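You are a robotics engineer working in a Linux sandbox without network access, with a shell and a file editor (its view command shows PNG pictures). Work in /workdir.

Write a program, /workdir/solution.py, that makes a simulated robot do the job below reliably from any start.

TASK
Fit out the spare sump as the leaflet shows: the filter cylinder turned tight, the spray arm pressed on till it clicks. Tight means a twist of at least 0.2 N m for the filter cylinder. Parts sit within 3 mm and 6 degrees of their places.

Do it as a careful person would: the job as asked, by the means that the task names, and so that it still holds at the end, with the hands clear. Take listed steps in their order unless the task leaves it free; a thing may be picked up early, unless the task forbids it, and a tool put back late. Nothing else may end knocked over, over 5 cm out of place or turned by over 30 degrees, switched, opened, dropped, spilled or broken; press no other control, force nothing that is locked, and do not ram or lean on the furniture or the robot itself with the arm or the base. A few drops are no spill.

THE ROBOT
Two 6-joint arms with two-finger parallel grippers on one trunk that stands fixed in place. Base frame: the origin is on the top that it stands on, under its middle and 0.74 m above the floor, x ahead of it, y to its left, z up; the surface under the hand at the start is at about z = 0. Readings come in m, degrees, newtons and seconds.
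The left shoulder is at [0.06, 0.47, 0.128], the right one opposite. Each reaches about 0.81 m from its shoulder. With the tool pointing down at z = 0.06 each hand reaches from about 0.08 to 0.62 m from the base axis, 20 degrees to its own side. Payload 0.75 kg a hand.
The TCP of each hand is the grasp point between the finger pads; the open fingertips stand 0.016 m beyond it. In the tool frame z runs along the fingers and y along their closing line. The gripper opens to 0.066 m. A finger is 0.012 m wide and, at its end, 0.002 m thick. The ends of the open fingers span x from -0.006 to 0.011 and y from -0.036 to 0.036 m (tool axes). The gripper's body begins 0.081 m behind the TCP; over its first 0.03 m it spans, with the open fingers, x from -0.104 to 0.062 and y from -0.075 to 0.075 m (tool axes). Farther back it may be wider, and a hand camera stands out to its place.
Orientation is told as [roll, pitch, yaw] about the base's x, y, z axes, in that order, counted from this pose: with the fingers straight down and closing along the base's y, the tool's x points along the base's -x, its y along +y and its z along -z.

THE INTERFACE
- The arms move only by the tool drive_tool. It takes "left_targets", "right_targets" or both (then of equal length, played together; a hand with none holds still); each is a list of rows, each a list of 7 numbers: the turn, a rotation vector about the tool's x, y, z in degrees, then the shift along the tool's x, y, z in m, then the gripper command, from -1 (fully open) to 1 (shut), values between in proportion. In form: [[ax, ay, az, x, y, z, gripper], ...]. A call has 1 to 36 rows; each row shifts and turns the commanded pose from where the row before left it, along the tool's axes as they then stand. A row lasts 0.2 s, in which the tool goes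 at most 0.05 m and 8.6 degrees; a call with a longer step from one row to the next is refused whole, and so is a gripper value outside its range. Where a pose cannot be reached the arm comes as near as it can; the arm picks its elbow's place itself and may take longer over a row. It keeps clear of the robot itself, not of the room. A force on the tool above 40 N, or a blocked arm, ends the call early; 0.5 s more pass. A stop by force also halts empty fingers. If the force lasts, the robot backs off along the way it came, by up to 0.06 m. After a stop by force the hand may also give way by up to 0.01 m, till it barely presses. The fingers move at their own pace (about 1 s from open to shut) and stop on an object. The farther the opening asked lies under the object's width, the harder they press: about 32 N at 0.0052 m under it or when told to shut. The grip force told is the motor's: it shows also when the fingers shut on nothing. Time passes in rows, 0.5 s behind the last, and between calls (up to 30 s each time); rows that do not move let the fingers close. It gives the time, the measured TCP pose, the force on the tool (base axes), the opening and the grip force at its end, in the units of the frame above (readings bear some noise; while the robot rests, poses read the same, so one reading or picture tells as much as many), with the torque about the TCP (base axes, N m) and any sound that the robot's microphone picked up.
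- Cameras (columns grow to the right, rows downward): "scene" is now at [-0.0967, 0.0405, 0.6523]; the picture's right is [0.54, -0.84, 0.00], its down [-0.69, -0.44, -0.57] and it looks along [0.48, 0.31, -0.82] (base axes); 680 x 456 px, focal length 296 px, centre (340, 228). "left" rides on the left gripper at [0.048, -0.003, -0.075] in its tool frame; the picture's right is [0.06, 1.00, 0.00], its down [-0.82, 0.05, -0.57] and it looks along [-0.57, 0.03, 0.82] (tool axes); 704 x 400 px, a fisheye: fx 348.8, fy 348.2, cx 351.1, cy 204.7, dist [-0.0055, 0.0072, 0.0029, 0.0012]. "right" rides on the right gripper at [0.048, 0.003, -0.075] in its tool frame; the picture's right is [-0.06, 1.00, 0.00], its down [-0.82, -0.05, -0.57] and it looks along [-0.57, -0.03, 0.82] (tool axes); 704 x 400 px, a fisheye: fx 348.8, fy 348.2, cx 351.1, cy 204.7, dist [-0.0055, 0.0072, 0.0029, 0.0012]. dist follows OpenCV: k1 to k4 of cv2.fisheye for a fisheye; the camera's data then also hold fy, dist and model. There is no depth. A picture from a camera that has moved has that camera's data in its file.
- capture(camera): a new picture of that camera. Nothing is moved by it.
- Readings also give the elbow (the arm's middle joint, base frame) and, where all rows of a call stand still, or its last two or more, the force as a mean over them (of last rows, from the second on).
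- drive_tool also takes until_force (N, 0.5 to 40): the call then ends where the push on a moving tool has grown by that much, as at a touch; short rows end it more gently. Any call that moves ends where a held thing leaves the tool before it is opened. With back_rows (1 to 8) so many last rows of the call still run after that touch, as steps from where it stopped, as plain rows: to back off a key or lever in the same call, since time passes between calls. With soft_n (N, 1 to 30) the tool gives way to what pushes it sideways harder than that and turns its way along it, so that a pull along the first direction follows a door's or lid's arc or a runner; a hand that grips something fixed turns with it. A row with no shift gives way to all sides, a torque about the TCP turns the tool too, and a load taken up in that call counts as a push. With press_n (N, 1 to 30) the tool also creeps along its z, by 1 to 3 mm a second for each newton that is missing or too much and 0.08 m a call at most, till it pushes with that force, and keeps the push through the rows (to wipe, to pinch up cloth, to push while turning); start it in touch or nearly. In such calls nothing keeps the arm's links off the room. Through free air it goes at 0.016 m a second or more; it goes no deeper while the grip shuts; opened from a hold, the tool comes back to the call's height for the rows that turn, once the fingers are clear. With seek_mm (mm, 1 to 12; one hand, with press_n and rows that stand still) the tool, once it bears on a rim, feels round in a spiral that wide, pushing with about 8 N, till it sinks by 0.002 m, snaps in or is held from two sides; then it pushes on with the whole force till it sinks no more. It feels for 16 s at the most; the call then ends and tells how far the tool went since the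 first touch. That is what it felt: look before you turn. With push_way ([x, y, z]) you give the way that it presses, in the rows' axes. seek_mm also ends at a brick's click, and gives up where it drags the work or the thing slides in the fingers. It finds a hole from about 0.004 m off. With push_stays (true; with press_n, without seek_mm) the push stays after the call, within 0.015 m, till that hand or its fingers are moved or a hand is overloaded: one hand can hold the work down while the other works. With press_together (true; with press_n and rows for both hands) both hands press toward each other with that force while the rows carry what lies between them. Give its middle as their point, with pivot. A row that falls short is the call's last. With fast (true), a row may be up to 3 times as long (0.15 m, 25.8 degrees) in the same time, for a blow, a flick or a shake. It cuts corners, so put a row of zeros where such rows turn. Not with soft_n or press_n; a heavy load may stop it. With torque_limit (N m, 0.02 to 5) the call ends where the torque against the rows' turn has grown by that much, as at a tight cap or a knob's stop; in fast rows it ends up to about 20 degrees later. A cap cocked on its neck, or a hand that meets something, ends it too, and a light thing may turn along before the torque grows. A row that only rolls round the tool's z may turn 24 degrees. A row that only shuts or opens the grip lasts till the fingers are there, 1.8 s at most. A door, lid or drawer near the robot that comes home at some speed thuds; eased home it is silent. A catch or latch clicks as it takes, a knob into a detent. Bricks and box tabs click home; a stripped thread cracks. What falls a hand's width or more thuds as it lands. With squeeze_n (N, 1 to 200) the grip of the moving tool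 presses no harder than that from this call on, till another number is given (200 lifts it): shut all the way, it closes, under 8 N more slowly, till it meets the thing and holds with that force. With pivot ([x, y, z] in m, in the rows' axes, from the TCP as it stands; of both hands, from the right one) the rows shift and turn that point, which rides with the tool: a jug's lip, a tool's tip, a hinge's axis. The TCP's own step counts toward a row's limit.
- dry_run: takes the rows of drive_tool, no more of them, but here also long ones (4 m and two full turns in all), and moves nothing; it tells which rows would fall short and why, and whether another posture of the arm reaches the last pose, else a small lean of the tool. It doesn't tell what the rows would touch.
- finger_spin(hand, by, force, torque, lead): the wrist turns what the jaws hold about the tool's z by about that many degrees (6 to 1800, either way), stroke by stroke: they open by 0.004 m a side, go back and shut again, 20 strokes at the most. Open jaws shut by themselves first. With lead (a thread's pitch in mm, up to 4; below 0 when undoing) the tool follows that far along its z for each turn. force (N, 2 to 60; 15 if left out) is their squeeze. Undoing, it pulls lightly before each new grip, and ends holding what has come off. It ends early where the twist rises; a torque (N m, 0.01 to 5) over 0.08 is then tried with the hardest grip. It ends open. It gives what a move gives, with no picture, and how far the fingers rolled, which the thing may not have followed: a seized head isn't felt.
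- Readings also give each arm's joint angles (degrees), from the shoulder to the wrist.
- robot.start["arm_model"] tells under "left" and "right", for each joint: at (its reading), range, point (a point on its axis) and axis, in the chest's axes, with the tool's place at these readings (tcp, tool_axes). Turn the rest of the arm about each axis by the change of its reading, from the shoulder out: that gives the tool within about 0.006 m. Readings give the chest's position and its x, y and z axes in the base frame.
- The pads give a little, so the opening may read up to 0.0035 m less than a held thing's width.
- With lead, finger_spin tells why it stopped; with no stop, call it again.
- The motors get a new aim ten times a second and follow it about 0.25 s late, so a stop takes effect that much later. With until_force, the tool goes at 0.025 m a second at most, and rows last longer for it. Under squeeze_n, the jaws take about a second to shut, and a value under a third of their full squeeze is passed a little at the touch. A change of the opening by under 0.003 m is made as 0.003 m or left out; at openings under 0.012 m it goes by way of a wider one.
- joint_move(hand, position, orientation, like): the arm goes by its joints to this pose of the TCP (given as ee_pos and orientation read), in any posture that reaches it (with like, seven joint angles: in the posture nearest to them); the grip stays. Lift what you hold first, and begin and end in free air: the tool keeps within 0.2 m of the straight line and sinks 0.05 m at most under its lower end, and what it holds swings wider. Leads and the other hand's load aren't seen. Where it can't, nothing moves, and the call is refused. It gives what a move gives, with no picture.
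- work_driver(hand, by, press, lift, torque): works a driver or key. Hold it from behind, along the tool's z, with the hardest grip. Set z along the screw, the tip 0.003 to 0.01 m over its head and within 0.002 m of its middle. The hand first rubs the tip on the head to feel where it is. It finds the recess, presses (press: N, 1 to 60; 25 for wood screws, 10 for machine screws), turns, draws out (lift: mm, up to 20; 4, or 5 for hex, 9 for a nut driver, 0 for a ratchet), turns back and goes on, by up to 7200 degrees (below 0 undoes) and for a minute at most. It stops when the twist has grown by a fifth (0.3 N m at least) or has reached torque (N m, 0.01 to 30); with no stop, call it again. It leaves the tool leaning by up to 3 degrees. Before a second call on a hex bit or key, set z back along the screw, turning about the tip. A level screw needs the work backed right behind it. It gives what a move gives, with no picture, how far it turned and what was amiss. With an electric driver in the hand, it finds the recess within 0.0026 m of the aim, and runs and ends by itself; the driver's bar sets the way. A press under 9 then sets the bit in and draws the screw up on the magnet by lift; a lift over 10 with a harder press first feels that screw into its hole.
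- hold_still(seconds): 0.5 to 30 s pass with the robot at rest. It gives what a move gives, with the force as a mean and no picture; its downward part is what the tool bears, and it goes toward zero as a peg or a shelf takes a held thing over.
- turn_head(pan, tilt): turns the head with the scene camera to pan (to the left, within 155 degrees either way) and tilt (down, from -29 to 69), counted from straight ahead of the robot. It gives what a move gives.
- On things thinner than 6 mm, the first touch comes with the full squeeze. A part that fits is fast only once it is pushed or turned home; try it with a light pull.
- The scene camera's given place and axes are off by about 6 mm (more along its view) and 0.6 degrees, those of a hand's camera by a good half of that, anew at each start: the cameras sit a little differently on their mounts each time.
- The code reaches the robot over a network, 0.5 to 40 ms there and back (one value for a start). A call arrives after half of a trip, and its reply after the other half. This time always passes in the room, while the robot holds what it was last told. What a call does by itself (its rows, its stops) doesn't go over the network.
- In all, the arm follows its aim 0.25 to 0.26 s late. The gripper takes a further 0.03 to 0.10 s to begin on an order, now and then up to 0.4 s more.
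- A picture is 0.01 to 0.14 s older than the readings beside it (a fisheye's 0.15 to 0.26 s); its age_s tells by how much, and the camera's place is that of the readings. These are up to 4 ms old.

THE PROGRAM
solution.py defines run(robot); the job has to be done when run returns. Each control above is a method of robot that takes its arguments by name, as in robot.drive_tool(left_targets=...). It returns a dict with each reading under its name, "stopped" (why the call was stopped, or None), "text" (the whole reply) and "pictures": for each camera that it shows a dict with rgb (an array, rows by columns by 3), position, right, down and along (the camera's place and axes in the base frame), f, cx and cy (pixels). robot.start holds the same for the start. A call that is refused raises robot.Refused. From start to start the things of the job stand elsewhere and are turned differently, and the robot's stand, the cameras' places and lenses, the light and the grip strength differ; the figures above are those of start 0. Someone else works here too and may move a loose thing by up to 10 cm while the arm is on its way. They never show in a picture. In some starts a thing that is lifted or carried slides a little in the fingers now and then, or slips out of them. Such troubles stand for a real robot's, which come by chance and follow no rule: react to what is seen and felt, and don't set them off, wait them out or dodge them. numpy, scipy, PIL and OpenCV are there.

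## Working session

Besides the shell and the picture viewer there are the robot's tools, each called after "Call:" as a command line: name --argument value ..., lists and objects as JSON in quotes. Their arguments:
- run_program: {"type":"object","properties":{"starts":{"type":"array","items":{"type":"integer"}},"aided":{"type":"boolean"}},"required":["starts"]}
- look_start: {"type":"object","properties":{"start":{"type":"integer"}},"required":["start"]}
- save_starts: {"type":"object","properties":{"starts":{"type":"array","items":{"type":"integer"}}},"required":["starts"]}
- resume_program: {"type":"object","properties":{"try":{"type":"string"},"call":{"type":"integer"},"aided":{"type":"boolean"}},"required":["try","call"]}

Start 0 reads:
t: 0.0
left_ee_pos: [0.3223, 0.313, 0.2766]
left_orientation: [0.6, 0.9, -0.1]
left_ft_force: [0.0, -0.2, 0.5]
left_torque: [0.02, 0.0, 0.02]
left_finger_gap: 0.066
left_grip_force: 0.1
left_joint angles: [30.9, -8.9, 0.0, 90.7, 0.0, 99.3, 30.8]
left_elbow: [0.0712, 0.4638, 0.434]
right_ee_pos: [0.2856, -0.0339, 0.2744]
right_orientation: [-1.1, 0.6, 0.5]
right_ft_force: [0.3, 0.5, -0.2]
right_torque: [0.02, -0.02, 0.02]
right_finger_gap: 0.066
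right_grip_force: 0.1
right_joint angles: [62.6, 39.8, 0.0, 19.4, 0.1, 122.1, 62.2]
right_elbow: [0.1691, -0.2591, 0.3201]
chest position: [-0.0001, 0.0001, 0.1281]
chest axes: [[1.0, 0.0, 0.0], [0.0, 1.0, 0.0], [0.0, 0.0, 1.0]]
head pan, tilt: [32.6, 55.3]
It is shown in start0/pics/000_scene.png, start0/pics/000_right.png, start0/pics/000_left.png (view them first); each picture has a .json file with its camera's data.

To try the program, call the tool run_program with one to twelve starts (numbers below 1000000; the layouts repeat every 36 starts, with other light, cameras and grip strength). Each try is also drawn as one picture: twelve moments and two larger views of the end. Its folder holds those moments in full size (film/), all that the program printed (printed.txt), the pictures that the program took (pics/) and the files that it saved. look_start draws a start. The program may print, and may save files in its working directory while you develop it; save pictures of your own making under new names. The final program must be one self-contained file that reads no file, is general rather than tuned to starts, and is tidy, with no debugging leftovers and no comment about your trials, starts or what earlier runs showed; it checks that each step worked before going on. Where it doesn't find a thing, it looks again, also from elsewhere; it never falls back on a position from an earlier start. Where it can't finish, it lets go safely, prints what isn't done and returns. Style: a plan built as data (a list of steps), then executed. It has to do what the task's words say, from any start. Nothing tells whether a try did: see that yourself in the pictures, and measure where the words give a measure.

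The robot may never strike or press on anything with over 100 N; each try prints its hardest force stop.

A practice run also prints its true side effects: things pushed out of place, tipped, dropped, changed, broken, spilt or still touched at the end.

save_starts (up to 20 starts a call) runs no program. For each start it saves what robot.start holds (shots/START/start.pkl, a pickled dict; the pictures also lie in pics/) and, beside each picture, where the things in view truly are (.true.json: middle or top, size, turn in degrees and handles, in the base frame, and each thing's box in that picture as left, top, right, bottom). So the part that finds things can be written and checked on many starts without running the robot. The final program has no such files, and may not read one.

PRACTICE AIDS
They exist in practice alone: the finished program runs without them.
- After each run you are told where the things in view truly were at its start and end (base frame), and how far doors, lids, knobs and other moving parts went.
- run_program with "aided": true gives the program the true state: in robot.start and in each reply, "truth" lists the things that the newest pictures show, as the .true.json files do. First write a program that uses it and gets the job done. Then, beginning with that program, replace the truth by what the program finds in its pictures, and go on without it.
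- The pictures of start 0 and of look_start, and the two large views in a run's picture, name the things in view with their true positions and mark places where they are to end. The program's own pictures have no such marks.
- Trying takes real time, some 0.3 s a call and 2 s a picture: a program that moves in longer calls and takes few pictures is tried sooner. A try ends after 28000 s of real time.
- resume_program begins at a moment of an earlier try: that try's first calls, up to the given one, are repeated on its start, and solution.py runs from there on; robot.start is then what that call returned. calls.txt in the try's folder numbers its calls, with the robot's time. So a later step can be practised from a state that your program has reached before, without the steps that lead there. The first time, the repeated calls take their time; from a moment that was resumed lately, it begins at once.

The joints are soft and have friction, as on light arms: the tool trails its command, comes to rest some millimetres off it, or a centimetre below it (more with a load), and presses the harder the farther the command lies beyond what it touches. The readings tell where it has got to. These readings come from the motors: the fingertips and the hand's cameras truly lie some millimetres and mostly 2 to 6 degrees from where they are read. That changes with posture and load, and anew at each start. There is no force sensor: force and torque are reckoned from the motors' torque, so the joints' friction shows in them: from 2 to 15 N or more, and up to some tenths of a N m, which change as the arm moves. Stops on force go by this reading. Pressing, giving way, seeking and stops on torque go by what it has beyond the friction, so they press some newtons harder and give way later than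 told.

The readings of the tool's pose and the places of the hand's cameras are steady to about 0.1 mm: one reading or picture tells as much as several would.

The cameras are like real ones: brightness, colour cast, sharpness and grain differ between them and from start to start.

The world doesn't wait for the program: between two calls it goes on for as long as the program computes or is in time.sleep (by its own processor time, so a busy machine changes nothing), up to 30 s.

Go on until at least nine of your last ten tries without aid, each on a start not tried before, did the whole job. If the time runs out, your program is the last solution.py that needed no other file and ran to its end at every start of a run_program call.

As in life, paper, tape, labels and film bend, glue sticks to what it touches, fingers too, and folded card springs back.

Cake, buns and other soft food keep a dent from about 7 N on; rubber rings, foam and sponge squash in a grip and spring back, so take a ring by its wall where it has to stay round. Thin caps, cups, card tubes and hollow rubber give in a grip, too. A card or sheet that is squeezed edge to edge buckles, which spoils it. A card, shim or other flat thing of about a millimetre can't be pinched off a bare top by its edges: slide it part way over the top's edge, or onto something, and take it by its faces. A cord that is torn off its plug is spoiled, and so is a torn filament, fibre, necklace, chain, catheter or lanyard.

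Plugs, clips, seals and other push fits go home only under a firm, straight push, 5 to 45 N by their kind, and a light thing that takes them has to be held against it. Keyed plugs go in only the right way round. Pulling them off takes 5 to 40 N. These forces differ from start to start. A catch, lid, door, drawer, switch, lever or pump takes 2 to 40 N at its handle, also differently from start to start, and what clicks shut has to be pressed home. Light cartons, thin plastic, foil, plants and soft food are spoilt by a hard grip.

```bash
cd /workdir; ls -laR . | head -50; cat start0/pics/*.json; nproc; python3 -c "import cv2, scipy, numpy; print(cv2.__version__, scipy.__version__, numpy.__version__)"; pip list 2>/dev/null
```

```text
.:
total 16
drwxr-xr-x  4 agent agent 4096 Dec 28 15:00 .
drwxr-xr-x 22 root  root  4096 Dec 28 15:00 ..
drwxr-xr-x  2 agent agent 4096 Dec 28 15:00 pics
drwxr-xr-x  3 agent agent 4096 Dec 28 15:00 start0

./pics:
total 8
drwxr-xr-x 2 agent agent 4096 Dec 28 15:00 .
drwxr-xr-x 4 agent agent 4096 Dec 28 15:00 ..

./start0:
total 12
drwxr-xr-x 3 agent agent 4096 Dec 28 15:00 .
drwxr-xr-x 4 agent agent 4096 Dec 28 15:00 ..
drwxr-xr-x 2 agent agent 4096 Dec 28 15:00 pics

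./start0/pics:
total 1284
drwxr-xr-x 2 agent agent   4096 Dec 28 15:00 .
drwxr-xr-x 3 agent agent   4096 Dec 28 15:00 ..
-rw-r--r-- 1 agent agent    273 Jan  1  1970 000_left.json
-rw-r--r-- 1 agent agent 359790 Jan  1  1970 000_left.png
-rw-r--r-- 1 agent agent    276 Jan  1  1970 000_right.json
-rw-r--r-- 1 agent agent 414054 Jan  1  1970 000_right.png
-rw-r--r-- 1 agent agent    198 Jan  1  1970 000_scene.json
-rw-r--r-- 1 agent agent 513107 Jan  1  1970 000_scene.png
{"position": [0.2748, 0.3098, 0.3529], "right": [-0.0576, 0.9983, 0.0125], "down": [0.826, 0.0406, 0.5623], "along": [0.5607, 0.0426, -0.8269], "f": 348.8, "cx": 351.1, "cy": 204.7, "fy": 348.2, "dist": [-0.0055, 0.0072, 0.0029, 0.0012], "model": "fisheye", "age_s": 0.213}{"position": [0.2375, -0.0297, 0.3489], "right": [0.0511, 0.9985, -0.0184], "down": [0.8235, -0.0318, 0.5665], "along": [0.565, -0.0441, -0.8239], "f": 348.8, "cx": 351.1, "cy": 204.7, "fy": 348.2, "dist": [-0.0055, 0.0072, 0.0029, 0.0012], "model": "fisheye", "age_s": 0.187}{"position": [-0.0967, 0.0405, 0.6523], "right": [0.5382, -0.8428, 0.0], "down": [-0.6933, -0.4427, -0.5686], "along": [0.4792, 0.306, -0.8226], "f": 295.7, "cx": 340.0, "cy": 228.0, "age_s": 0.026}2
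4.12.0 1.16.1 2.3.5
```

View /workdir/start0/pics/000_scene.png

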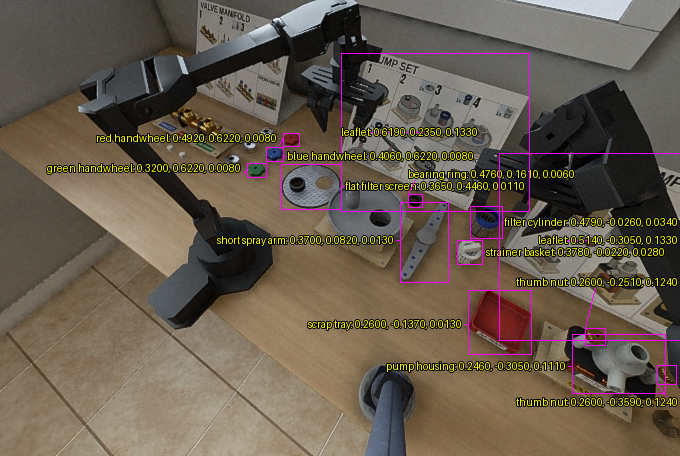

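View /workdir/start0/pics/000_right.png

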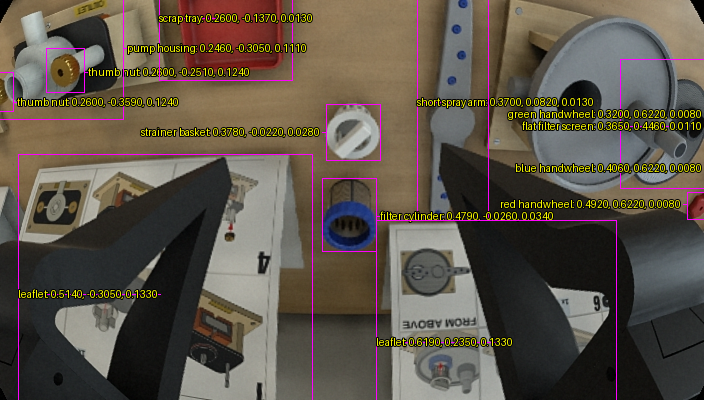

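View /workdir/start0/pics/000_left.png

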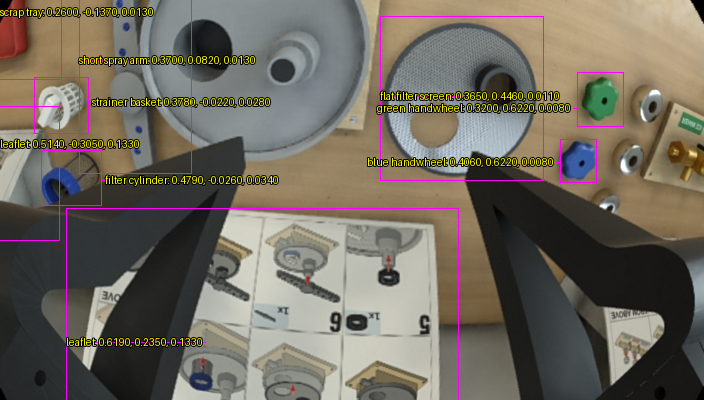

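Call:
save_starts --starts '[0,1,2,3,4,5,6,7,8,9,10,11,12,13,14,15,16,17,18,19]'

```text
shots/0: start.pkl, pics/000_scene.true.json, pics/000_right.true.json, pics/000_left.true.json
shots/1: start.pkl, pics/000_scene.true.json, pics/000_right.true.json, pics/000_left.true.json
shots/2: start.pkl, pics/000_scene.true.json, pics/000_right.true.json, pics/000_left.true.json
shots/3: start.pkl, pics/000_scene.true.json, pics/000_right.true.json, pics/000_left.true.json
shots/4: start.pkl, pics/000_scene.true.json, pics/000_right.true.json, pics/000_left.true.json
shots/5: start.pkl, pics/000_scene.true.json, pics/000_right.true.json, pics/000_left.true.json
shots/6: start.pkl, pics/000_scene.true.json, pics/000_right.true.json, pics/000_left.true.json
shots/7: start.pkl, pics/000_scene.true.json, pics/000_right.true.json, pics/000_left.true.json
shots/8: start.pkl, pics/000_scene.true.json, pics/000_right.true.json, pics/000_left.true.json
shots/9: start.pkl, pics/000_scene.true.json, pics/000_right.true.json, pics/000_left.true.json
shots/10: start.pkl, pics/000_scene.true.json, pics/000_right.true.json, pics/000_left.true.json
shots/11: start.pkl, pics/000_scene.true.json, pics/000_right.true.json, pics/000_left.true.json
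shots/12: start.pkl, pics/000_scene.true.json, pics/000_right.true.json, pics/000_left.true.json
shots/13: start.pkl, pics/000_scene.true.json, pics/000_right.true.json, pics/000_left.true.json
shots/14: start.pkl, pics/000_scene.true.json, pics/000_right.true.json, pics/000_left.true.json
shots/15: start.pkl, pics/000_scene.true.json, pics/000_right.true.json, pics/000_left.true.json
shots/16: start.pkl, pics/000_scene.true.json, pics/000_right.true.json, pics/000_left.true.json
shots/17: start.pkl, pics/000_scene.true.json, pics/000_right.true.json, pics/000_left.true.json
shots/18: start.pkl, pics/000_scene.true.json, pics/000_right.true.json, pics/000_left.true.json
shots/19: start.pkl, pics/000_scene.true.json, pics/000_right.true.json, pics/000_left.true.json
```

Call:
look_start --start 1

```text
t: 0.0
left_ee_pos: [0.3004, 0.4693, 0.324]
left_orientation: [0.0, 0.9, 0.1]
left_ft_force: [0.2, -0.3, -0.9]
left_torque: [0.0, 0.0, 0.01]
left_finger_gap: 0.0659
left_grip_force: 0.0
left_joint angles: [0.2, -19.1, 0.0, 91.0, 0.0, 109.0, 0.3]
left_elbow: [0.018, 0.4699, 0.4309]
right_ee_pos: [0.3121, -0.4186, 0.3304]
right_orientation: [-0.3, 1.0, 0.0]
right_ft_force: [-0.4, 0.0, -1.1]
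right_torque: [-0.02, 0.01, -0.02]
right_finger_gap: 0.0659
right_grip_force: 0.1
right_joint angles: [11.6, -15.5, 0.0, 86.6, -0.1, 109.9, 11.5]
right_elbow: [0.0382, -0.4751, 0.4329]
chest position: [0.0001, -0.0001, 0.128]
chest axes: [[1.0, 0.0, 0.0], [0.0, 1.0, 0.0], [0.0, 0.0, 1.0]]
head pan, tilt: [5.1, 58.2]
pictures: runs/002_start1/pics/000_scene.png, runs/002_start1/pics/000_right.png, runs/002_start1/pics/000_left.png
```

```bash
cd /workdir; ls -R shots/0; cat shots/0/pics/000_scene.true.json; echo; python3 -c "
import pickle
d=pickle.load(open('shots/0/start.pkl','rb'))
for k,v in d.items():
    if k=='pictures':
        for c,p in v.items(): print(c,{a:(b if a!='rgb' else b.shape) for a,b in p.items()})
    else: print(k,':',v)
"
```

```text
shots/0:
pics
start.pkl

shots/0/pics:
000_left.json
000_left.png
000_left.true.json
000_right.json
000_right.png
000_right.true.json
000_scene.json
000_scene.png
000_scene.true.json
{"time_s": 0.0, "things": [{"name": "flat filter screen", "centre": [0.365, 0.446, 0.011], "size": [0.176, 0.176, 0.021], "yaw": -46.0, "tilt": 0, "foot_top_z": [0.0, 0.021], "box": [281, 164, 341, 209]}, {"name": "bearing ring", "centre": [0.476, 0.161, 0.006], "size": [0.038, 0.038, 0.012], "yaw": 89.0, "tilt": 0, "foot_top_z": [0.0, 0.012], "box": [408, 194, 422, 207]}, {"name": "strainer basket", "centre": [0.378, -0.022, 0.028], "size": [0.052, 0.052, 0.055], "yaw": -45.0, "tilt": 0, "foot_top_z": [0.0, 0.055], "box": [457, 240, 482, 264]}, {"name": "short spray arm", "centre": [0.37, 0.082, 0.013], "size": [0.273, 0.05, 0.026], "yaw": 2.0, "tilt": 0, "foot_top_z": [0.0, 0.026], "box": [400, 202, 448, 282]}, {"name": "filter cylinder", "centre": [0.479, -0.026, 0.034], "size": [0.059, 0.059, 0.067], "yaw": 172.0, "tilt": 0, "foot_top_z":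 [0.0, 0.067], "box": [470, 206, 502, 238]}, {"name": "thumb nut", "centre": [0.26, -0.251, 0.124], "size": [0.026, 0.026, 0.016], "yaw": -90.0, "tilt": 0, "foot_top_z": [0.116, 0.131], "box": [585, 328, 605, 345]}, {"name": "scrap tray", "centre": [0.26, -0.137, 0.013], "size": [0.1, 0.1, 0.025], "yaw": -92.0, "tilt": 0, "foot_top_z": [0.0, 0.025], "box": [468, 290, 531, 354]}, {"name": "pump housing", "centre": [0.246, -0.305, 0.111], "size": [0.126, 0.086, 0.062], "yaw": -90.0, "tilt": 0, "foot_top_z": [0.08, 0.142], "box": [572, 334, 665, 393]}, {"name": "leaflet", "centre": [0.619, 0.235, 0.133], "size": [0.42, 0.193, 0.265], "yaw": -90.0, "tilt": 0, "foot_top_z": [0.0, 0.265], "box": [341, 53, 529, 211]}, {"name": "thumb nut", "centre": [0.26, -0.359, 0.124], "size": [0.026, 0.026, 0.016], "yaw": -90.0, "tilt": 0, "foot_top_z": [0.116, 0.131], "box": [657, 365, 676, 384]}, {"name": "leaflet", "centre": [0.514, -0.305, 0.133], "size": [0.42, 0.193, 0.265], "yaw": -90.0, "tilt": 0, "foot_top_z": [0.0, 0.265], "box": [499, 153, 680, 340]}, {"name": "green handwheel", "centre": [0.32, 0.622, 0.008], "size": [0.053, 0.053, 0.016], "yaw": -56.0, "tilt": 0, "foot_top_z": [0.0, 0.016], "box": [247, 163, 266, 177]}, {"name": "blue handwheel", "centre": [0.406, 0.622, 0.008], "size": [0.053, 0.053, 0.016], "yaw": -90.0, "tilt": 0, "foot_top_z": [0.0, 0.016], "box": [266, 147, 283, 161]}, {"name": "red handwheel", "centre": [0.492, 0.622, 0.008], "size": [0.053, 0.053, 0.016], "yaw": -73.0, "tilt": 0, "foot_top_z": [0.0, 0.016], "box": [283, 133, 299, 146]}]}
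stopped : None
text : t: 0.0
left_ee_pos: [0.3223, 0.313, 0.2766]
left_orientation: [0.6, 0.9, -0.1]
left_ft_force: [0.0, -0.2, 0.5]
left_torque: [0.02, 0.0, 0.02]
left_finger_gap: 0.066
left_grip_force: 0.1
left_joint angles: [30.9, -8.9, 0.0, 90.7, 0.0, 99.3, 30.8]
left_elbow: [0.0712, 0.4638, 0.434]
right_ee_pos: [0.2856, -0.0339, 0.2744]
right_orientation: [-1.1, 0.6, 0.5]
right_ft_force: [0.3, 0.5, -0.2]
right_torque: [0.02, -0.02, 0.02]
right_finger_gap: 0.066
right_grip_force: 0.1
right_joint angles: [62.6, 39.8, 0.0, 19.4, 0.1, 122.1, 62.2]
right_elbow: [0.1691, -0.2591, 0.3201]
chest position: [-0.0001, 0.0001, 0.1281]
chest axes: [[1.0, 0.0, 0.0], [0.0, 1.0, 0.0], [0.0, 0.0, 1.0]]
head pan, tilt: [32.6, 55.3]
t : 0.0
left_ee_pos : [0.3223, 0.313, 0.2766]
left_orientation : [0.6, 0.9, -0.1]
left_ft_force : [0.0, -0.2, 0.5]
left_torque : [0.02, 0.0, 0.02]
left_finger_gap : 0.066
left_grip_force : 0.1
left_joint angles : [30.9, -8.9, 0.0, 90.7, 0.0, 99.3, 30.8]
left_elbow : [0.0712, 0.4638, 0.434]
right_ee_pos : [0.2856, -0.0339, 0.2744]
right_orientation : [-1.1, 0.6, 0.5]
right_ft_force : [0.3, 0.5, -0.2]
right_torque : [0.02, -0.02, 0.02]
right_finger_gap : 0.066
right_grip_force : 0.1
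right_joint angles : [62.6, 39.8, 0.0, 19.4, 0.1, 122.1, 62.2]
right_elbow : [0.1691, -0.2591, 0.3201]
chest position : [-0.0001, 0.0001, 0.1281]
chest axes : [[1.0, 0.0, 0.0], [0.0, 1.0, 0.0], [0.0, 0.0, 1.0]]
head pan, tilt : [32.6, 55.3]
scene {'position': array([-0.0967,  0.0405,  0.6523]), 'right': array([ 0.5382, -0.8428,  0.    ]), 'down': array([-0.6933, -0.4427, -0.5686]), 'along': array([ 0.4792,  0.306 , -0.8226]), 'f': 295.7, 'cx': 340.0, 'cy': 228.0, 'age_s': 0.026, 'rgb': (456, 680, 3)}
right {'position': array([ 0.2375, -0.0297,  0.3489]), 'right': array([ 0.0511,  0.9985, -0.0184]), 'down': array([ 0.8235, -0.0318,  0.5665]), 'along': array([ 0.565 , -0.0441, -0.8239]), 'f': 348.8, 'cx': 351.1, 'cy': 204.7, 'fy': 348.2, 'dist': array([-0.0055,  0.0072,  0.0029,  0.0012]), 'model': 'fisheye', 'age_s': 0.187, 'rgb': (400, 704, 3)}
left {'position': array([0.2748, 0.3098, 0.3529]), 'right': array([-0.0576,  0.9983,  0.0125]), 'down': array([0.826 , 0.0406, 0.5623]), 'along': array([ 0.5607,  0.0426, -0.8269]), 'f': 348.8, 'cx': 351.1, 'cy': 204.7, 'fy': 348.2, 'dist': array([-0.0055,  0.0072,  0.0029,  0.0012]), 'model': 'fisheye', 'age_s': 0.213, 'rgb': (400, 704, 3)}
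arm_model : {'left': {'at': [30.93, -8.89, 0.01, 90.71, 0.0, 99.29, 30.75], 'range': [[-175.0, 175.0], [-104.0, 70.0], [0.0, 0.0], [2.0, 178.0], [-175.0, 175.0], [-105.0, 126.0], [-175.0, 175.0]], 'point': [[0.06, 0.47, -0.048], [0.06, 0.47, 0.0], [0.06, 0.47, 0.0], [0.0707, 0.4636, 0.3056], [0.2405, 0.3618, 0.3341], [0.3255, 0.311, 0.3483], [0.3237, 0.312, 0.2436]], 'axis': [[0.0, 0.0, -1.0], [0.5139, 0.8578, 0.0], [0.0, 0.0, 0.0], [0.5139, 0.8578, 0.0], [-0.8491, 0.5087, -0.1422], [0.5139, 0.8578, 0.0], [0.0167, -0.0101, 0.9998]], 'slides': [False, False, False, False, False, False, False], 'tcp': [0.3222, 0.313, 0.1486], 'tool_axes': [[-0.9999, 0.0021, 0.016], [0.0023, 0.9999, 0.01], [-0.0159, 0.0101, -0.9998]]}, 'right': {'at': [62.62, 39.79, 0.0, 19.41, 0.12, 122.08, 62.16], 'range': [[-175.0, 175.0], [-104.0, 70.0], [0.0, 0.0], [2.0, 178.0], [-175.0, 175.0], [-105.0, 126.0], [-175.0, 175.0]], 'point': [[0.06, -0.47, -0.048], [0.06, -0.47, 0.0], [0.06, -0.47, 0.0], [0.1694, -0.2589, 0.1924], [0.2484, -0.1063, 0.2948], [0.2879, -0.03, 0.346], [0.2866, -0.0321, 0.2413]], 'axis': [[0.0, 0.0, 1.0], [-0.888, 0.4599, 0.0], [0.0, 0.0, 0.0], [-0.888, 0.4599, 0.0], [0.3951, 0.7628, 0.512], [-0.8884, 0.459, 0.0018], [-0.0119, -0.0192, -0.9997]], 'slides': [False, False, False, False, False, False, False], 'tcp': [0.2856, -0.0339, 0.1463], 'tool_axes': [[-0.9999, -0.0081, 0.0113], [-0.0084, 0.9998, -0.0191], [-0.0111, -0.0192, -0.9998]]}}
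```

View /workdir/runs/002_start1/pics/000_scene.png

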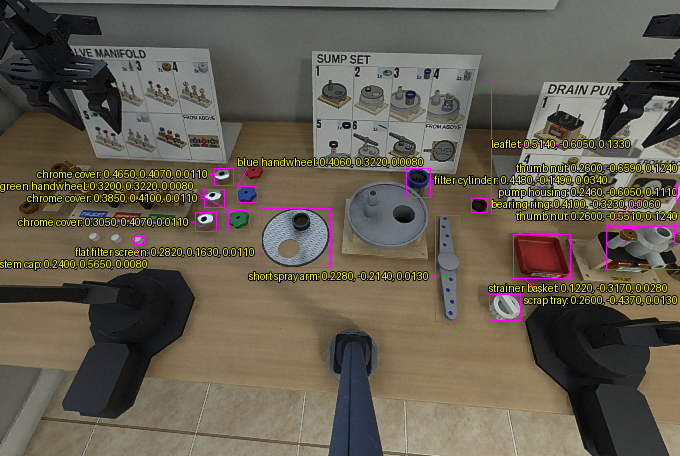

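Call:
save_starts --starts '[20,21,22,23,24,25,26,27,28,29,30,31,32,33,34,35,36,37,72,73]'

```text
shots/20: start.pkl, pics/000_scene.true.json, pics/000_right.true.json, pics/000_left.true.json
shots/21: start.pkl, pics/000_scene.true.json, pics/000_right.true.json, pics/000_left.true.json
shots/22: start.pkl, pics/000_scene.true.json, pics/000_right.true.json, pics/000_left.true.json
shots/23: start.pkl, pics/000_scene.true.json, pics/000_right.true.json, pics/000_left.true.json
shots/24: start.pkl, pics/000_scene.true.json, pics/000_right.true.json, pics/000_left.true.json
shots/25: start.pkl, pics/000_scene.true.json, pics/000_right.true.json, pics/000_left.true.json
shots/26: start.pkl, pics/000_scene.true.json, pics/000_right.true.json, pics/000_left.true.json
shots/27: start.pkl, pics/000_scene.true.json, pics/000_right.true.json, pics/000_left.true.json
shots/28: start.pkl, pics/000_scene.true.json, pics/000_right.true.json, pics/000_left.true.json
shots/29: start.pkl, pics/000_scene.true.json, pics/000_right.true.json, pics/000_left.true.json
shots/30: start.pkl, pics/000_scene.true.json, pics/000_right.true.json, pics/000_left.true.json
shots/31: start.pkl, pics/000_scene.true.json, pics/000_right.true.json, pics/000_left.true.json
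shots/32: start.pkl, pics/000_scene.true.json, pics/000_right.true.json, pics/000_left.true.json
shots/33: start.pkl, pics/000_scene.true.json, pics/000_right.true.json, pics/000_left.true.json
shots/34: start.pkl, pics/000_scene.true.json, pics/000_right.true.json, pics/000_left.true.json
shots/35: start.pkl, pics/000_scene.true.json, pics/000_right.true.json, pics/000_left.true.json
shots/36: start.pkl, pics/000_scene.true.json, pics/000_right.true.json, pics/000_left.true.json
shots/37: start.pkl, pics/000_scene.true.json, pics/000_right.true.json, pics/000_left.true.json
shots/72: start.pkl, pics/000_scene.true.json, pics/000_right.true.json, pics/000_left.true.json
shots/73: start.pkl, pics/000_scene.true.json, pics/000_right.true.json, pics/000_left.true.json
```

```bash
cd /workdir; cat > tab.py <<'E'
import json,glob,pickle,os
names=set()
for s in sorted(int(x) for x in os.listdir('shots')):
    T={}
    for c in ['scene','left','right']:
        for t in json.load(open(f'shots/{s}/pics/000_{c}.true.json'))['things']:
            names.add(t['name'])
            T.setdefault(t['name'],[])
            if t['centre'] not in [a['centre'] for a in T[t['name']]]: T[t['name']].append(t)
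    d=pickle.load(open(f'shots/{s}/start.pkl','rb'))
    o=f'{s:3d} '
    for n in T:
        if any(k in n for k in ['filter','bearing','strainer','spray','sump']):
            for t in T[n]:
                o+=f"{n.split()[0][:5]}({t['centre'][0]:.3f},{t['centre'][1]:+.3f},{t['yaw']:+4.0f},t{t['tilt']}) "
    print(o)
    print('      L',d['left_ee_pos'],'R',d['right_ee_pos'],d['head pan, tilt'],d['pictures']['scene']['position'], [t['centre'] for t in T.get('leaflet',[])])
print(names)
E
python3 tab.py
```

```text
  0 flat(0.365,+0.446, -46,t0) beari(0.476,+0.161, +89,t0) strai(0.378,-0.022, -45,t0) short(0.370,+0.082,  +2,t0) filte(0.479,-0.026,+172,t0) 
      L [0.3223, 0.313, 0.2766] R [0.2856, -0.0339, 0.2744] [32.6, 55.3] [-0.0967  0.0405  0.6523] [[0.619, 0.235, 0.133], [0.514, -0.305, 0.133]]
  1 flat(0.282,+0.163,+165,t0) beari(0.410,-0.323, +38,t0) strai(0.122,-0.317, +25,t0) short(0.228,-0.214,  -3,t0) filte(0.448,-0.149, -44,t0) 
      L [0.3004, 0.4693, 0.324] R [0.3121, -0.4186, 0.3304] [5.1, 58.2] [-0.0885  0.0063  0.6487] [[0.514, -0.605, 0.133]]
  2 flat(0.289,+0.066,+171,t0) beari(0.275,-0.395, -15,t0) strai(0.365,-0.492, -73,t0) short(0.360,-0.323,  -1,t0) filte(0.450,-0.415, -75,t0) 
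      L [0.3962, 0.4691, 0.2998] R [0.3251, -0.4418, 0.3062] [-21.6, 50.4] [-0.0853 -0.0296  0.6591] [[0.618, 0.525, 0.133]]
  3 flat(0.372,+0.447,+175,t0) beari(0.355,-0.150,-166,t0) strai(0.339,-0.016,+159,t0) short(0.322,+0.076,  +5,t0) filte(0.428,-0.010, -87,t0) 
      L [0.2859, 0.2093, 0.309] R [0.2815, -0.0605, 0.2747] [17.3, 52.1] [-0.0849  0.0233  0.6568] [[0.514, -0.305, 0.133], [0.613, 0.209, 0.133]]
  4 flat(0.230,+0.144,+174,t0) beari(0.460,-0.205,+108,t0) strai(0.368,-0.377, +88,t0) short(0.308,-0.285,  +3,t0) filte(0.499,-0.323, -93,t0) 
      L [0.2997, 0.4699, 0.324] R [0.3199, -0.4057, 0.3363] [-14.4, 50.7] [-0.0825 -0.0199  0.6587] [[0.514, -0.605, 0.133]]
  5 flat(0.262,+0.464, -84,t0) beari(0.197,-0.030, -52,t0) strai(0.343,-0.022, +90,t0) short(0.360,+0.077,  -1,t0) filte(0.458,-0.034, +24,t0) 
      L [0.2938, 0.2992, 0.3527] R [0.3005, -0.4702, 0.3243] [26.7, 57.5] [-0.0951  0.0327  0.6497] [[0.514, -0.305, 0.133], [0.611, 0.23, 0.133]]
  6 flat(0.197,+0.176, -86,t0) beari(0.519,-0.326,+106,t0) strai(0.366,-0.386,-108,t0) short(0.290,-0.248,  +6,t0) filte(0.449,-0.144,+122,t0) 
      L [0.3958, 0.4698, 0.2692] R [0.407, -0.3928, 0.2761] [-5.8, 51.9] [-0.0816 -0.008   0.657 ] [[0.514, -0.605, 0.133]]
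  7 flat(0.349,+0.429,+158,t0) beari(0.425,-0.003,-114,t0) strai(0.151,-0.009,-154,t0) short(0.313,+0.076,  +2,t0) filte(0.334,-0.019, -95,t0) 
      L [0.3282, 0.2599, 0.2759] R [0.2856, -0.0352, 0.2771] [28.1, 56.1] [-0.0945  0.0349  0.6514] [[0.611, 0.253, 0.133], [0.514, -0.305, 0.133]]
  8 flat(0.169,+0.237, +34,t0) beari(0.467,-0.236, +26,t0) strai(0.207,-0.211, -44,t0) short(0.177,-0.083,  -3,t0) filte(0.368,-0.175,-168,t0) 
      L [0.2998, 0.471, 0.316] R [0.2911, -0.2014, 0.3216] [13.1, 68.0] [-0.1025  0.0133  0.6375] []
  9 flat(0.343,+0.130, -38,t0) beari(0.106,-0.219,+105,t0) strai(0.448,-0.308, +18,t0) short(0.360,-0.223,  -1,t0) filte(0.457,-0.138, +61,t0) 
      L [0.3958, 0.4689, 0.2705] R [0.2906, -0.3379, 0.2774] [0.9, 57.8] [-0.0877  0.0011  0.6492] [[0.618, 0.625, 0.133]]
 10 flat(0.338,+0.086, -66,t0) beari(0.418,-0.361, -20,t0) strai(0.325,-0.321, -57,t0) short(0.110,-0.200, -30,t0) filte(0.584,-0.359, -16,t0) 
      L [0.3958, 0.47, 0.2711] R [0.3036, -0.3809, 0.2773] [-10.7, 57.7] [-0.089  -0.0134  0.6493] [[0.618, 0.575, 0.133]]
 11 flat(0.330,+0.088, -62,t0) beari(0.258,-0.378,+155,t0) strai(0.373,-0.367, -52,t0) short(0.271,-0.270,  -4,t0) filte(0.499,-0.370, -99,t0) 
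      L [0.2999, 0.4703, 0.324] R [0.2581, -0.3301, 0.369] [-21.0, 58.5] [-0.092  -0.0262  0.646 ] [[0.618, 0.575, 0.133]]
 12 flat(0.355,+0.440,+124,t0) beari(0.293,-0.001, -13,t0) strai(0.381,-0.041, -79,t0) short(0.333,+0.072,-179,t0) filte(0.568,+0.004, +12,t0) 
      L [0.3341, 0.2526, 0.2762] R [0.3004, -0.4698, 0.3241] [33.4, 60.8] [-0.1027  0.0377  0.6455] [[0.602, 0.359, 0.133], [0.514, -0.305, 0.133]]
 13 flat(0.307,+0.179, +91,t0) beari(0.166,-0.354,-135,t0) strai(0.357,-0.332,-105,t0) short(0.297,-0.228,  -9,t0) filte(0.494,-0.329, +84,t0) 
      L [0.3004, 0.4701, 0.3241] R [0.2543, -0.333, 0.3706] [-14.8, 60.9] [-0.0938 -0.0176  0.6454] []
 14 flat(0.287,+0.153, -22,t0) beari(0.622,-0.327,+128,t0) strai(0.327,-0.318, -48,t0) short(0.197,-0.220,+172,t0) filte(0.423,-0.202, +96,t0) 
      L [0.3002, 0.4713, 0.3237] R [0.2874, -0.3042, 0.3547] [-15.9, 55.1] [-0.0875 -0.0207  0.6527] []
 15 flat(0.398,+0.466, -88,t0) beari(0.211,-0.012,-131,t0) strai(0.367,-0.056, -99,t0) short(0.358,+0.081,  +2,t0) filte(0.493,-0.031, +75,t0) 
      L [0.3572, 0.2778, 0.2756] R [0.2862, -0.0313, 0.2736] [21.0, 64.2] [-0.1     0.023   0.6416] [[0.616, 0.235, 0.133], [0.514, -0.305, 0.133]]
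 16 flat(0.397,+0.178, +92,t0) beari(0.353,-0.300,  +3,t0) strai(0.471,-0.200, +40,t0) short(0.242,-0.216,  -9,t0) filte(0.558,-0.340, -76,t0) 
      L [0.3958, 0.4686, 0.2699] R [0.3104, -0.2805, 0.2767] [-7.5, 62.0] [-0.0935 -0.0088  0.6441] [[0.619, 0.625, 0.133]]
 17 flat(0.365,+0.085,-164,t0) beari(0.174,-0.341, +91,t0) strai(0.447,-0.195,-153,t0) short(0.365,-0.276,  +1,t0) filte(0.555,-0.325,-108,t0) 
      L [0.3005, 0.4688, 0.3238] R [0.2919, -0.4282, 0.3532] [-28.2, 56.0] [-0.0945 -0.0352  0.6515] [[0.618, 0.575, 0.133]]
 18 flat(0.306,+0.460, -78,t0) beari(0.204,-0.044,  -1,t0) strai(0.336,-0.018, +78,t0) short(0.323,+0.073,  -3,t0) filte(0.418,-0.040, -99,t0) 
      L [0.3586, 0.3095, 0.2761] R [0.3004, -0.4703, 0.3242] [25.2, 50.6] [-0.0875  0.0341  0.6587] [[0.621, 0.228, 0.133], [0.514, -0.305, 0.133]]
 19 flat(0.353,+0.436,-112,t0) beari(0.136,+0.000,+140,t0) strai(0.351,-0.026,-133,t0) short(0.343,+0.079,  -3,t0) filte(0.443,-0.020, -79,t0) 
      L [0.3277, 0.2611, 0.2761] R [0.2853, -0.0359, 0.2742] [28.2, 55.7] [-0.0942  0.0353  0.6519] [[0.619, 0.235, 0.133], [0.514, -0.305, 0.133]]
 20 flat(0.385,+0.460, -78,t0) beari(0.157,+0.038,-113,t0) strai(0.448,-0.029,-149,t0) short(0.360,+0.077,  -1,t0) filte(0.361,-0.089, -89,t0) 
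      L [0.3632, 0.2985, 0.2759] R [0.3004, -0.47, 0.3243] [34.8, 57.2] [-0.1001  0.0416  0.65  ] [[0.616, 0.225, 0.133], [0.514, -0.305, 0.133]]
 21 flat(0.337,+0.169,  +3,t0) beari(0.312,-0.313,-101,t0) strai(0.100,-0.223,-170,t0) short(0.356,-0.226,  +6,t0) filte(0.467,-0.318,-110,t0) 
      L [0.3959, 0.4686, 0.2707] R [0.3008, -0.3595, 0.277] [4.2, 60.3] [-0.091   0.005   0.6461] [[0.618, 0.625, 0.133]]
 22 flat(0.351,+0.035,+134,t0) beari(0.268,-0.414,-124,t0) strai(0.415,-0.421, -19,t0) short(0.329,-0.336,  -5,t0) filte(0.519,-0.431,+144,t0) 
      L [0.3002, 0.4696, 0.3242] R [0.2625, -0.3792, 0.3519] [-15.2, 58.1] [-0.0906 -0.0189  0.6489] [[0.618, 0.525, 0.133]]
 23 flat(0.369,+0.096, +24,t0) beari(0.219,-0.331, -81,t0) strai(0.358,-0.354, +73,t0) short(0.272,-0.267,  -1,t0) filte(0.478,-0.380,-111,t0) 
      L [0.3004, 0.4707, 0.3242] R [0.3115, -0.384, 0.3337] [-16.9, 54.1] [-0.0856 -0.0226  0.6521] [[0.618, 0.575, 0.133]]
 24 flat(0.209,+0.135,-177,t0) beari(0.184,-0.304, -60,t0) strai(0.382,-0.339, -44,t0) short(0.237,-0.211,  -7,t0) filte(0.495,-0.295, -88,t0) 
      L [0.2999, 0.4702, 0.3235] R [0.2785, -0.3647, 0.3681] [-5.7, 57.0] [-0.0872 -0.0072  0.6502] []
 25 flat(0.345,+0.148,+149,t0) beari(0.117,-0.268,+141,t0) strai(0.392,-0.301,-141,t0) short(0.331,-0.216,  +0,t0) filte(0.481,-0.303, -84,t0) 
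      L [0.3957, 0.4716, 0.2689] R [0.3585, -0.393, 0.2767] [7.5, 53.6] [-0.0837  0.0101  0.6547] []
 26 flat(0.284,+0.446,-150,t0) beari(0.442,+0.157, +86,t0) strai(0.178,-0.003,-110,t0) short(0.368,+0.086,  +3,t0) filte(0.382,-0.033, -82,t0) 
      L [0.3008, 0.2917, 0.3464] R [0.3005, -0.4704, 0.3241] [20.9, 64.8] [-0.1007  0.0226  0.6409] [[0.514, -0.305, 0.133], [0.619, 0.235, 0.133]]
 27 flat(0.224,+0.164,-168,t0) beari(0.110,-0.189, -51,t0) strai(0.466,-0.122, +90,t0) short(0.333,-0.245,  +3,t0) filte(0.432,-0.326, +87,t0) 
      L [0.3967, 0.4714, 0.3016] R [0.3132, -0.2779, 0.3082] [-6.5, 62.3] [-0.0938 -0.0075  0.6438] [[0.619, 0.625, 0.133]]
 28 flat(0.350,+0.148, +23,t0) beari(0.238,-0.336, -64,t0) strai(0.360,-0.337, -17,t0) short(0.259,-0.199,+162,t0) filte(0.471,-0.306, -82,t0) 
      L [0.3958, 0.4689, 0.2703] R [0.3065, -0.4175, 0.2775] [-16.7, 53.5] [-0.0862 -0.0222  0.6548] []
 29 flat(0.350,+0.439, +53,t0) beari(0.210,-0.015, -32,t0) strai(0.415,-0.010,-178,t0) short(0.362,+0.072,  -4,t0) filte(0.538,-0.036,-119,t0) 
      L [0.3712, 0.3184, 0.2763] R [0.3003, -0.47, 0.3243] [14.7, 48.6] [-0.0805  0.0209  0.6617] [[0.619, 0.235, 0.133], [0.514, -0.305, 0.133]]
 30 flat(0.367,+0.163, -82,t0) beari(0.469,-0.166,-162,t0) strai(0.608,-0.331,+156,t0) short(0.218,-0.223, -37,t0) filte(0.424,-0.337,+119,t0) 
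      L [0.2995, 0.4717, 0.3116] R [0.2965, -0.2949, 0.3179] [-11.8, 57.3] [-0.0888 -0.0149  0.6498] []
 31 flat(0.386,+0.432, +66,t0) beari(0.345,-0.012, +37,t0) strai(0.529,-0.036,-156,t0) short(0.360,+0.077,  -1,t0) filte(0.426,-0.022, -92,t0) 
      L [0.2898, 0.204, 0.2757] R [0.3006, -0.4703, 0.3244] [25.7, 56.1] [-0.0931  0.0323  0.6514] [[0.514, -0.305, 0.133], [0.619, 0.235, 0.133]]
 32 flat(0.371,+0.136, +79,t0) beari(0.449,-0.336, +31,t0) strai(0.608,-0.337,+151,t0) short(0.247,-0.230,  +0,t0) filte(0.337,-0.318,+170,t0) 
      L [0.3956, 0.4714, 0.2701] R [0.3079, -0.3941, 0.2772] [6.4, 59.2] [-0.0899  0.0078  0.6474] []
 33 flat(0.297,+0.179, +92,t0) beari(0.183,-0.191, +92,t0) strai(0.454,-0.313,+157,t0) short(0.360,-0.223,  -1,t0) filte(0.117,-0.179, -93,t0) 
      L [0.3965, 0.4714, 0.2716] R [0.3294, -0.4152, 0.2773] [-3.2, 65.1] [-0.0971 -0.0036  0.6406] []
 34 flat(0.336,+0.431, +34,t0) beari(0.153,+0.041,+131,t0) strai(0.365,-0.069, +16,t0) short(0.351,+0.080,  +0,t0) filte(0.506,-0.028,-110,t0) 
      L [0.3487, 0.2802, 0.2765] R [0.3, -0.469, 0.3238] [14.9, 51.8] [-0.0837  0.0203  0.6572] [[0.616, 0.251, 0.133], [0.514, -0.305, 0.133]]
 35 flat(0.228,+0.144,+103,t0) beari(0.230,-0.276, +99,t0) strai(0.370,-0.335, -25,t0) short(0.319,-0.201,  +1,t0) filte(0.123,-0.301,+178,t0) 
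      L [0.3962, 0.4714, 0.2707] R [0.3383, -0.4937, 0.2773] [6.9, 64.9] [-0.0971  0.0076  0.6408] [[0.514, -0.605, 0.133]]
 36 flat(0.365,+0.446, -46,t0) beari(0.476,+0.161, +89,t0) strai(0.378,-0.022, -45,t0) short(0.370,+0.082,  +2,t0) filte(0.479,-0.026,+172,t0) 
      L [0.365, 0.3661, 0.2997] R [0.3005, -0.4706, 0.3243] [12.0, 63.4] [-0.0962  0.0136  0.6424] [[0.619, 0.235, 0.133], [0.514, -0.305, 0.133]]
 37 flat(0.282,+0.163,+165,t0) beari(0.410,-0.323, +38,t0) strai(0.122,-0.317, +25,t0) short(0.228,-0.214,  -3,t0) filte(0.448,-0.149, -44,t0) 
      L [0.3006, 0.4689, 0.3244] R [0.2771, -0.3148, 0.3584] [-8.3, 54.4] [-0.0846 -0.011   0.6536] []
 72 flat(0.365,+0.446, -46,t0) beari(0.476,+0.162, +89,t0) strai(0.378,-0.022, -45,t0) short(0.370,+0.083,  +2,t0) filte(0.479,-0.026,+173,t0) 
      L [0.2971, 0.2953, 0.2768] R [0.2853, -0.0368, 0.2745] [26.8, 59.2] [-0.0971  0.0318  0.6474] [[0.619, 0.235, 0.133], [0.514, -0.305, 0.133]]
 73 flat(0.282,+0.163,+165,t0) beari(0.411,-0.322, +38,t0) strai(0.122,-0.317, +25,t0) short(0.228,-0.214,  -3,t0) filte(0.448,-0.149, -44,t0) 
      L [0.3, 0.4696, 0.3243] R [0.2519, -0.3354, 0.3741] [-9.7, 55.2] [-0.0859 -0.0128  0.6526] []
{'flat filter screen', 'short spray arm', 'filter cylinder', 'blue handwheel', 'new impeller', 'pump housing', 'leaflet', 'scrap tray', 'strainer basket', 'scaled impeller', 'thumb nut', 'chrome cover', 'bearing ring', 'stem cap', 'red handwheel', 'green handwheel'}
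```

```bash
cd /workdir; mkdir -p v; cat > mont.py <<'E'
import sys,cv2,numpy as np
def mont(ims,cols,out,scale=1):
    ims=[cv2.imread(i) if isinstance(i,str) else i for i in ims]
    h=max(i.shape[0] for i in ims); w=max(i.shape[1] for i in ims)
    rows=(len(ims)+cols-1)//cols
    M=np.zeros((rows*h,cols*w,3),np.uint8)
    for k,i in enumerate(ims):
        if i.ndim==2: i=np.dstack([i]*3)
        M[k//cols*h:k//cols*h+i.shape[0],k%cols*w:k%cols*w+i.shape[1]]=i
    if scale!=1: M=cv2.resize(M,None,fx=scale,fy=scale,interpolation=cv2.INTER_CUBIC if scale>1 else cv2.INTER_AREA)
    cv2.imwrite(out,M)
if __name__=='__main__':
    mont(sys.argv[4:],int(sys.argv[2]),sys.argv[1],float(sys.argv[3]))
E
python3 mont.py v/a.png 3 1 shots/{2,4,8,10,14,30,33,35,12}/pics/000_scene.png
python3 -c "
import cv2
i=cv2.imread('shots/1/pics/000_scene.png')
cv2.imwrite('v/b.png',cv2.resize(i[40:340,240:540],None,fx=4.5,fy=4.5,interpolation=cv2.INTER_CUBIC))"
```

```text
(no output)
```

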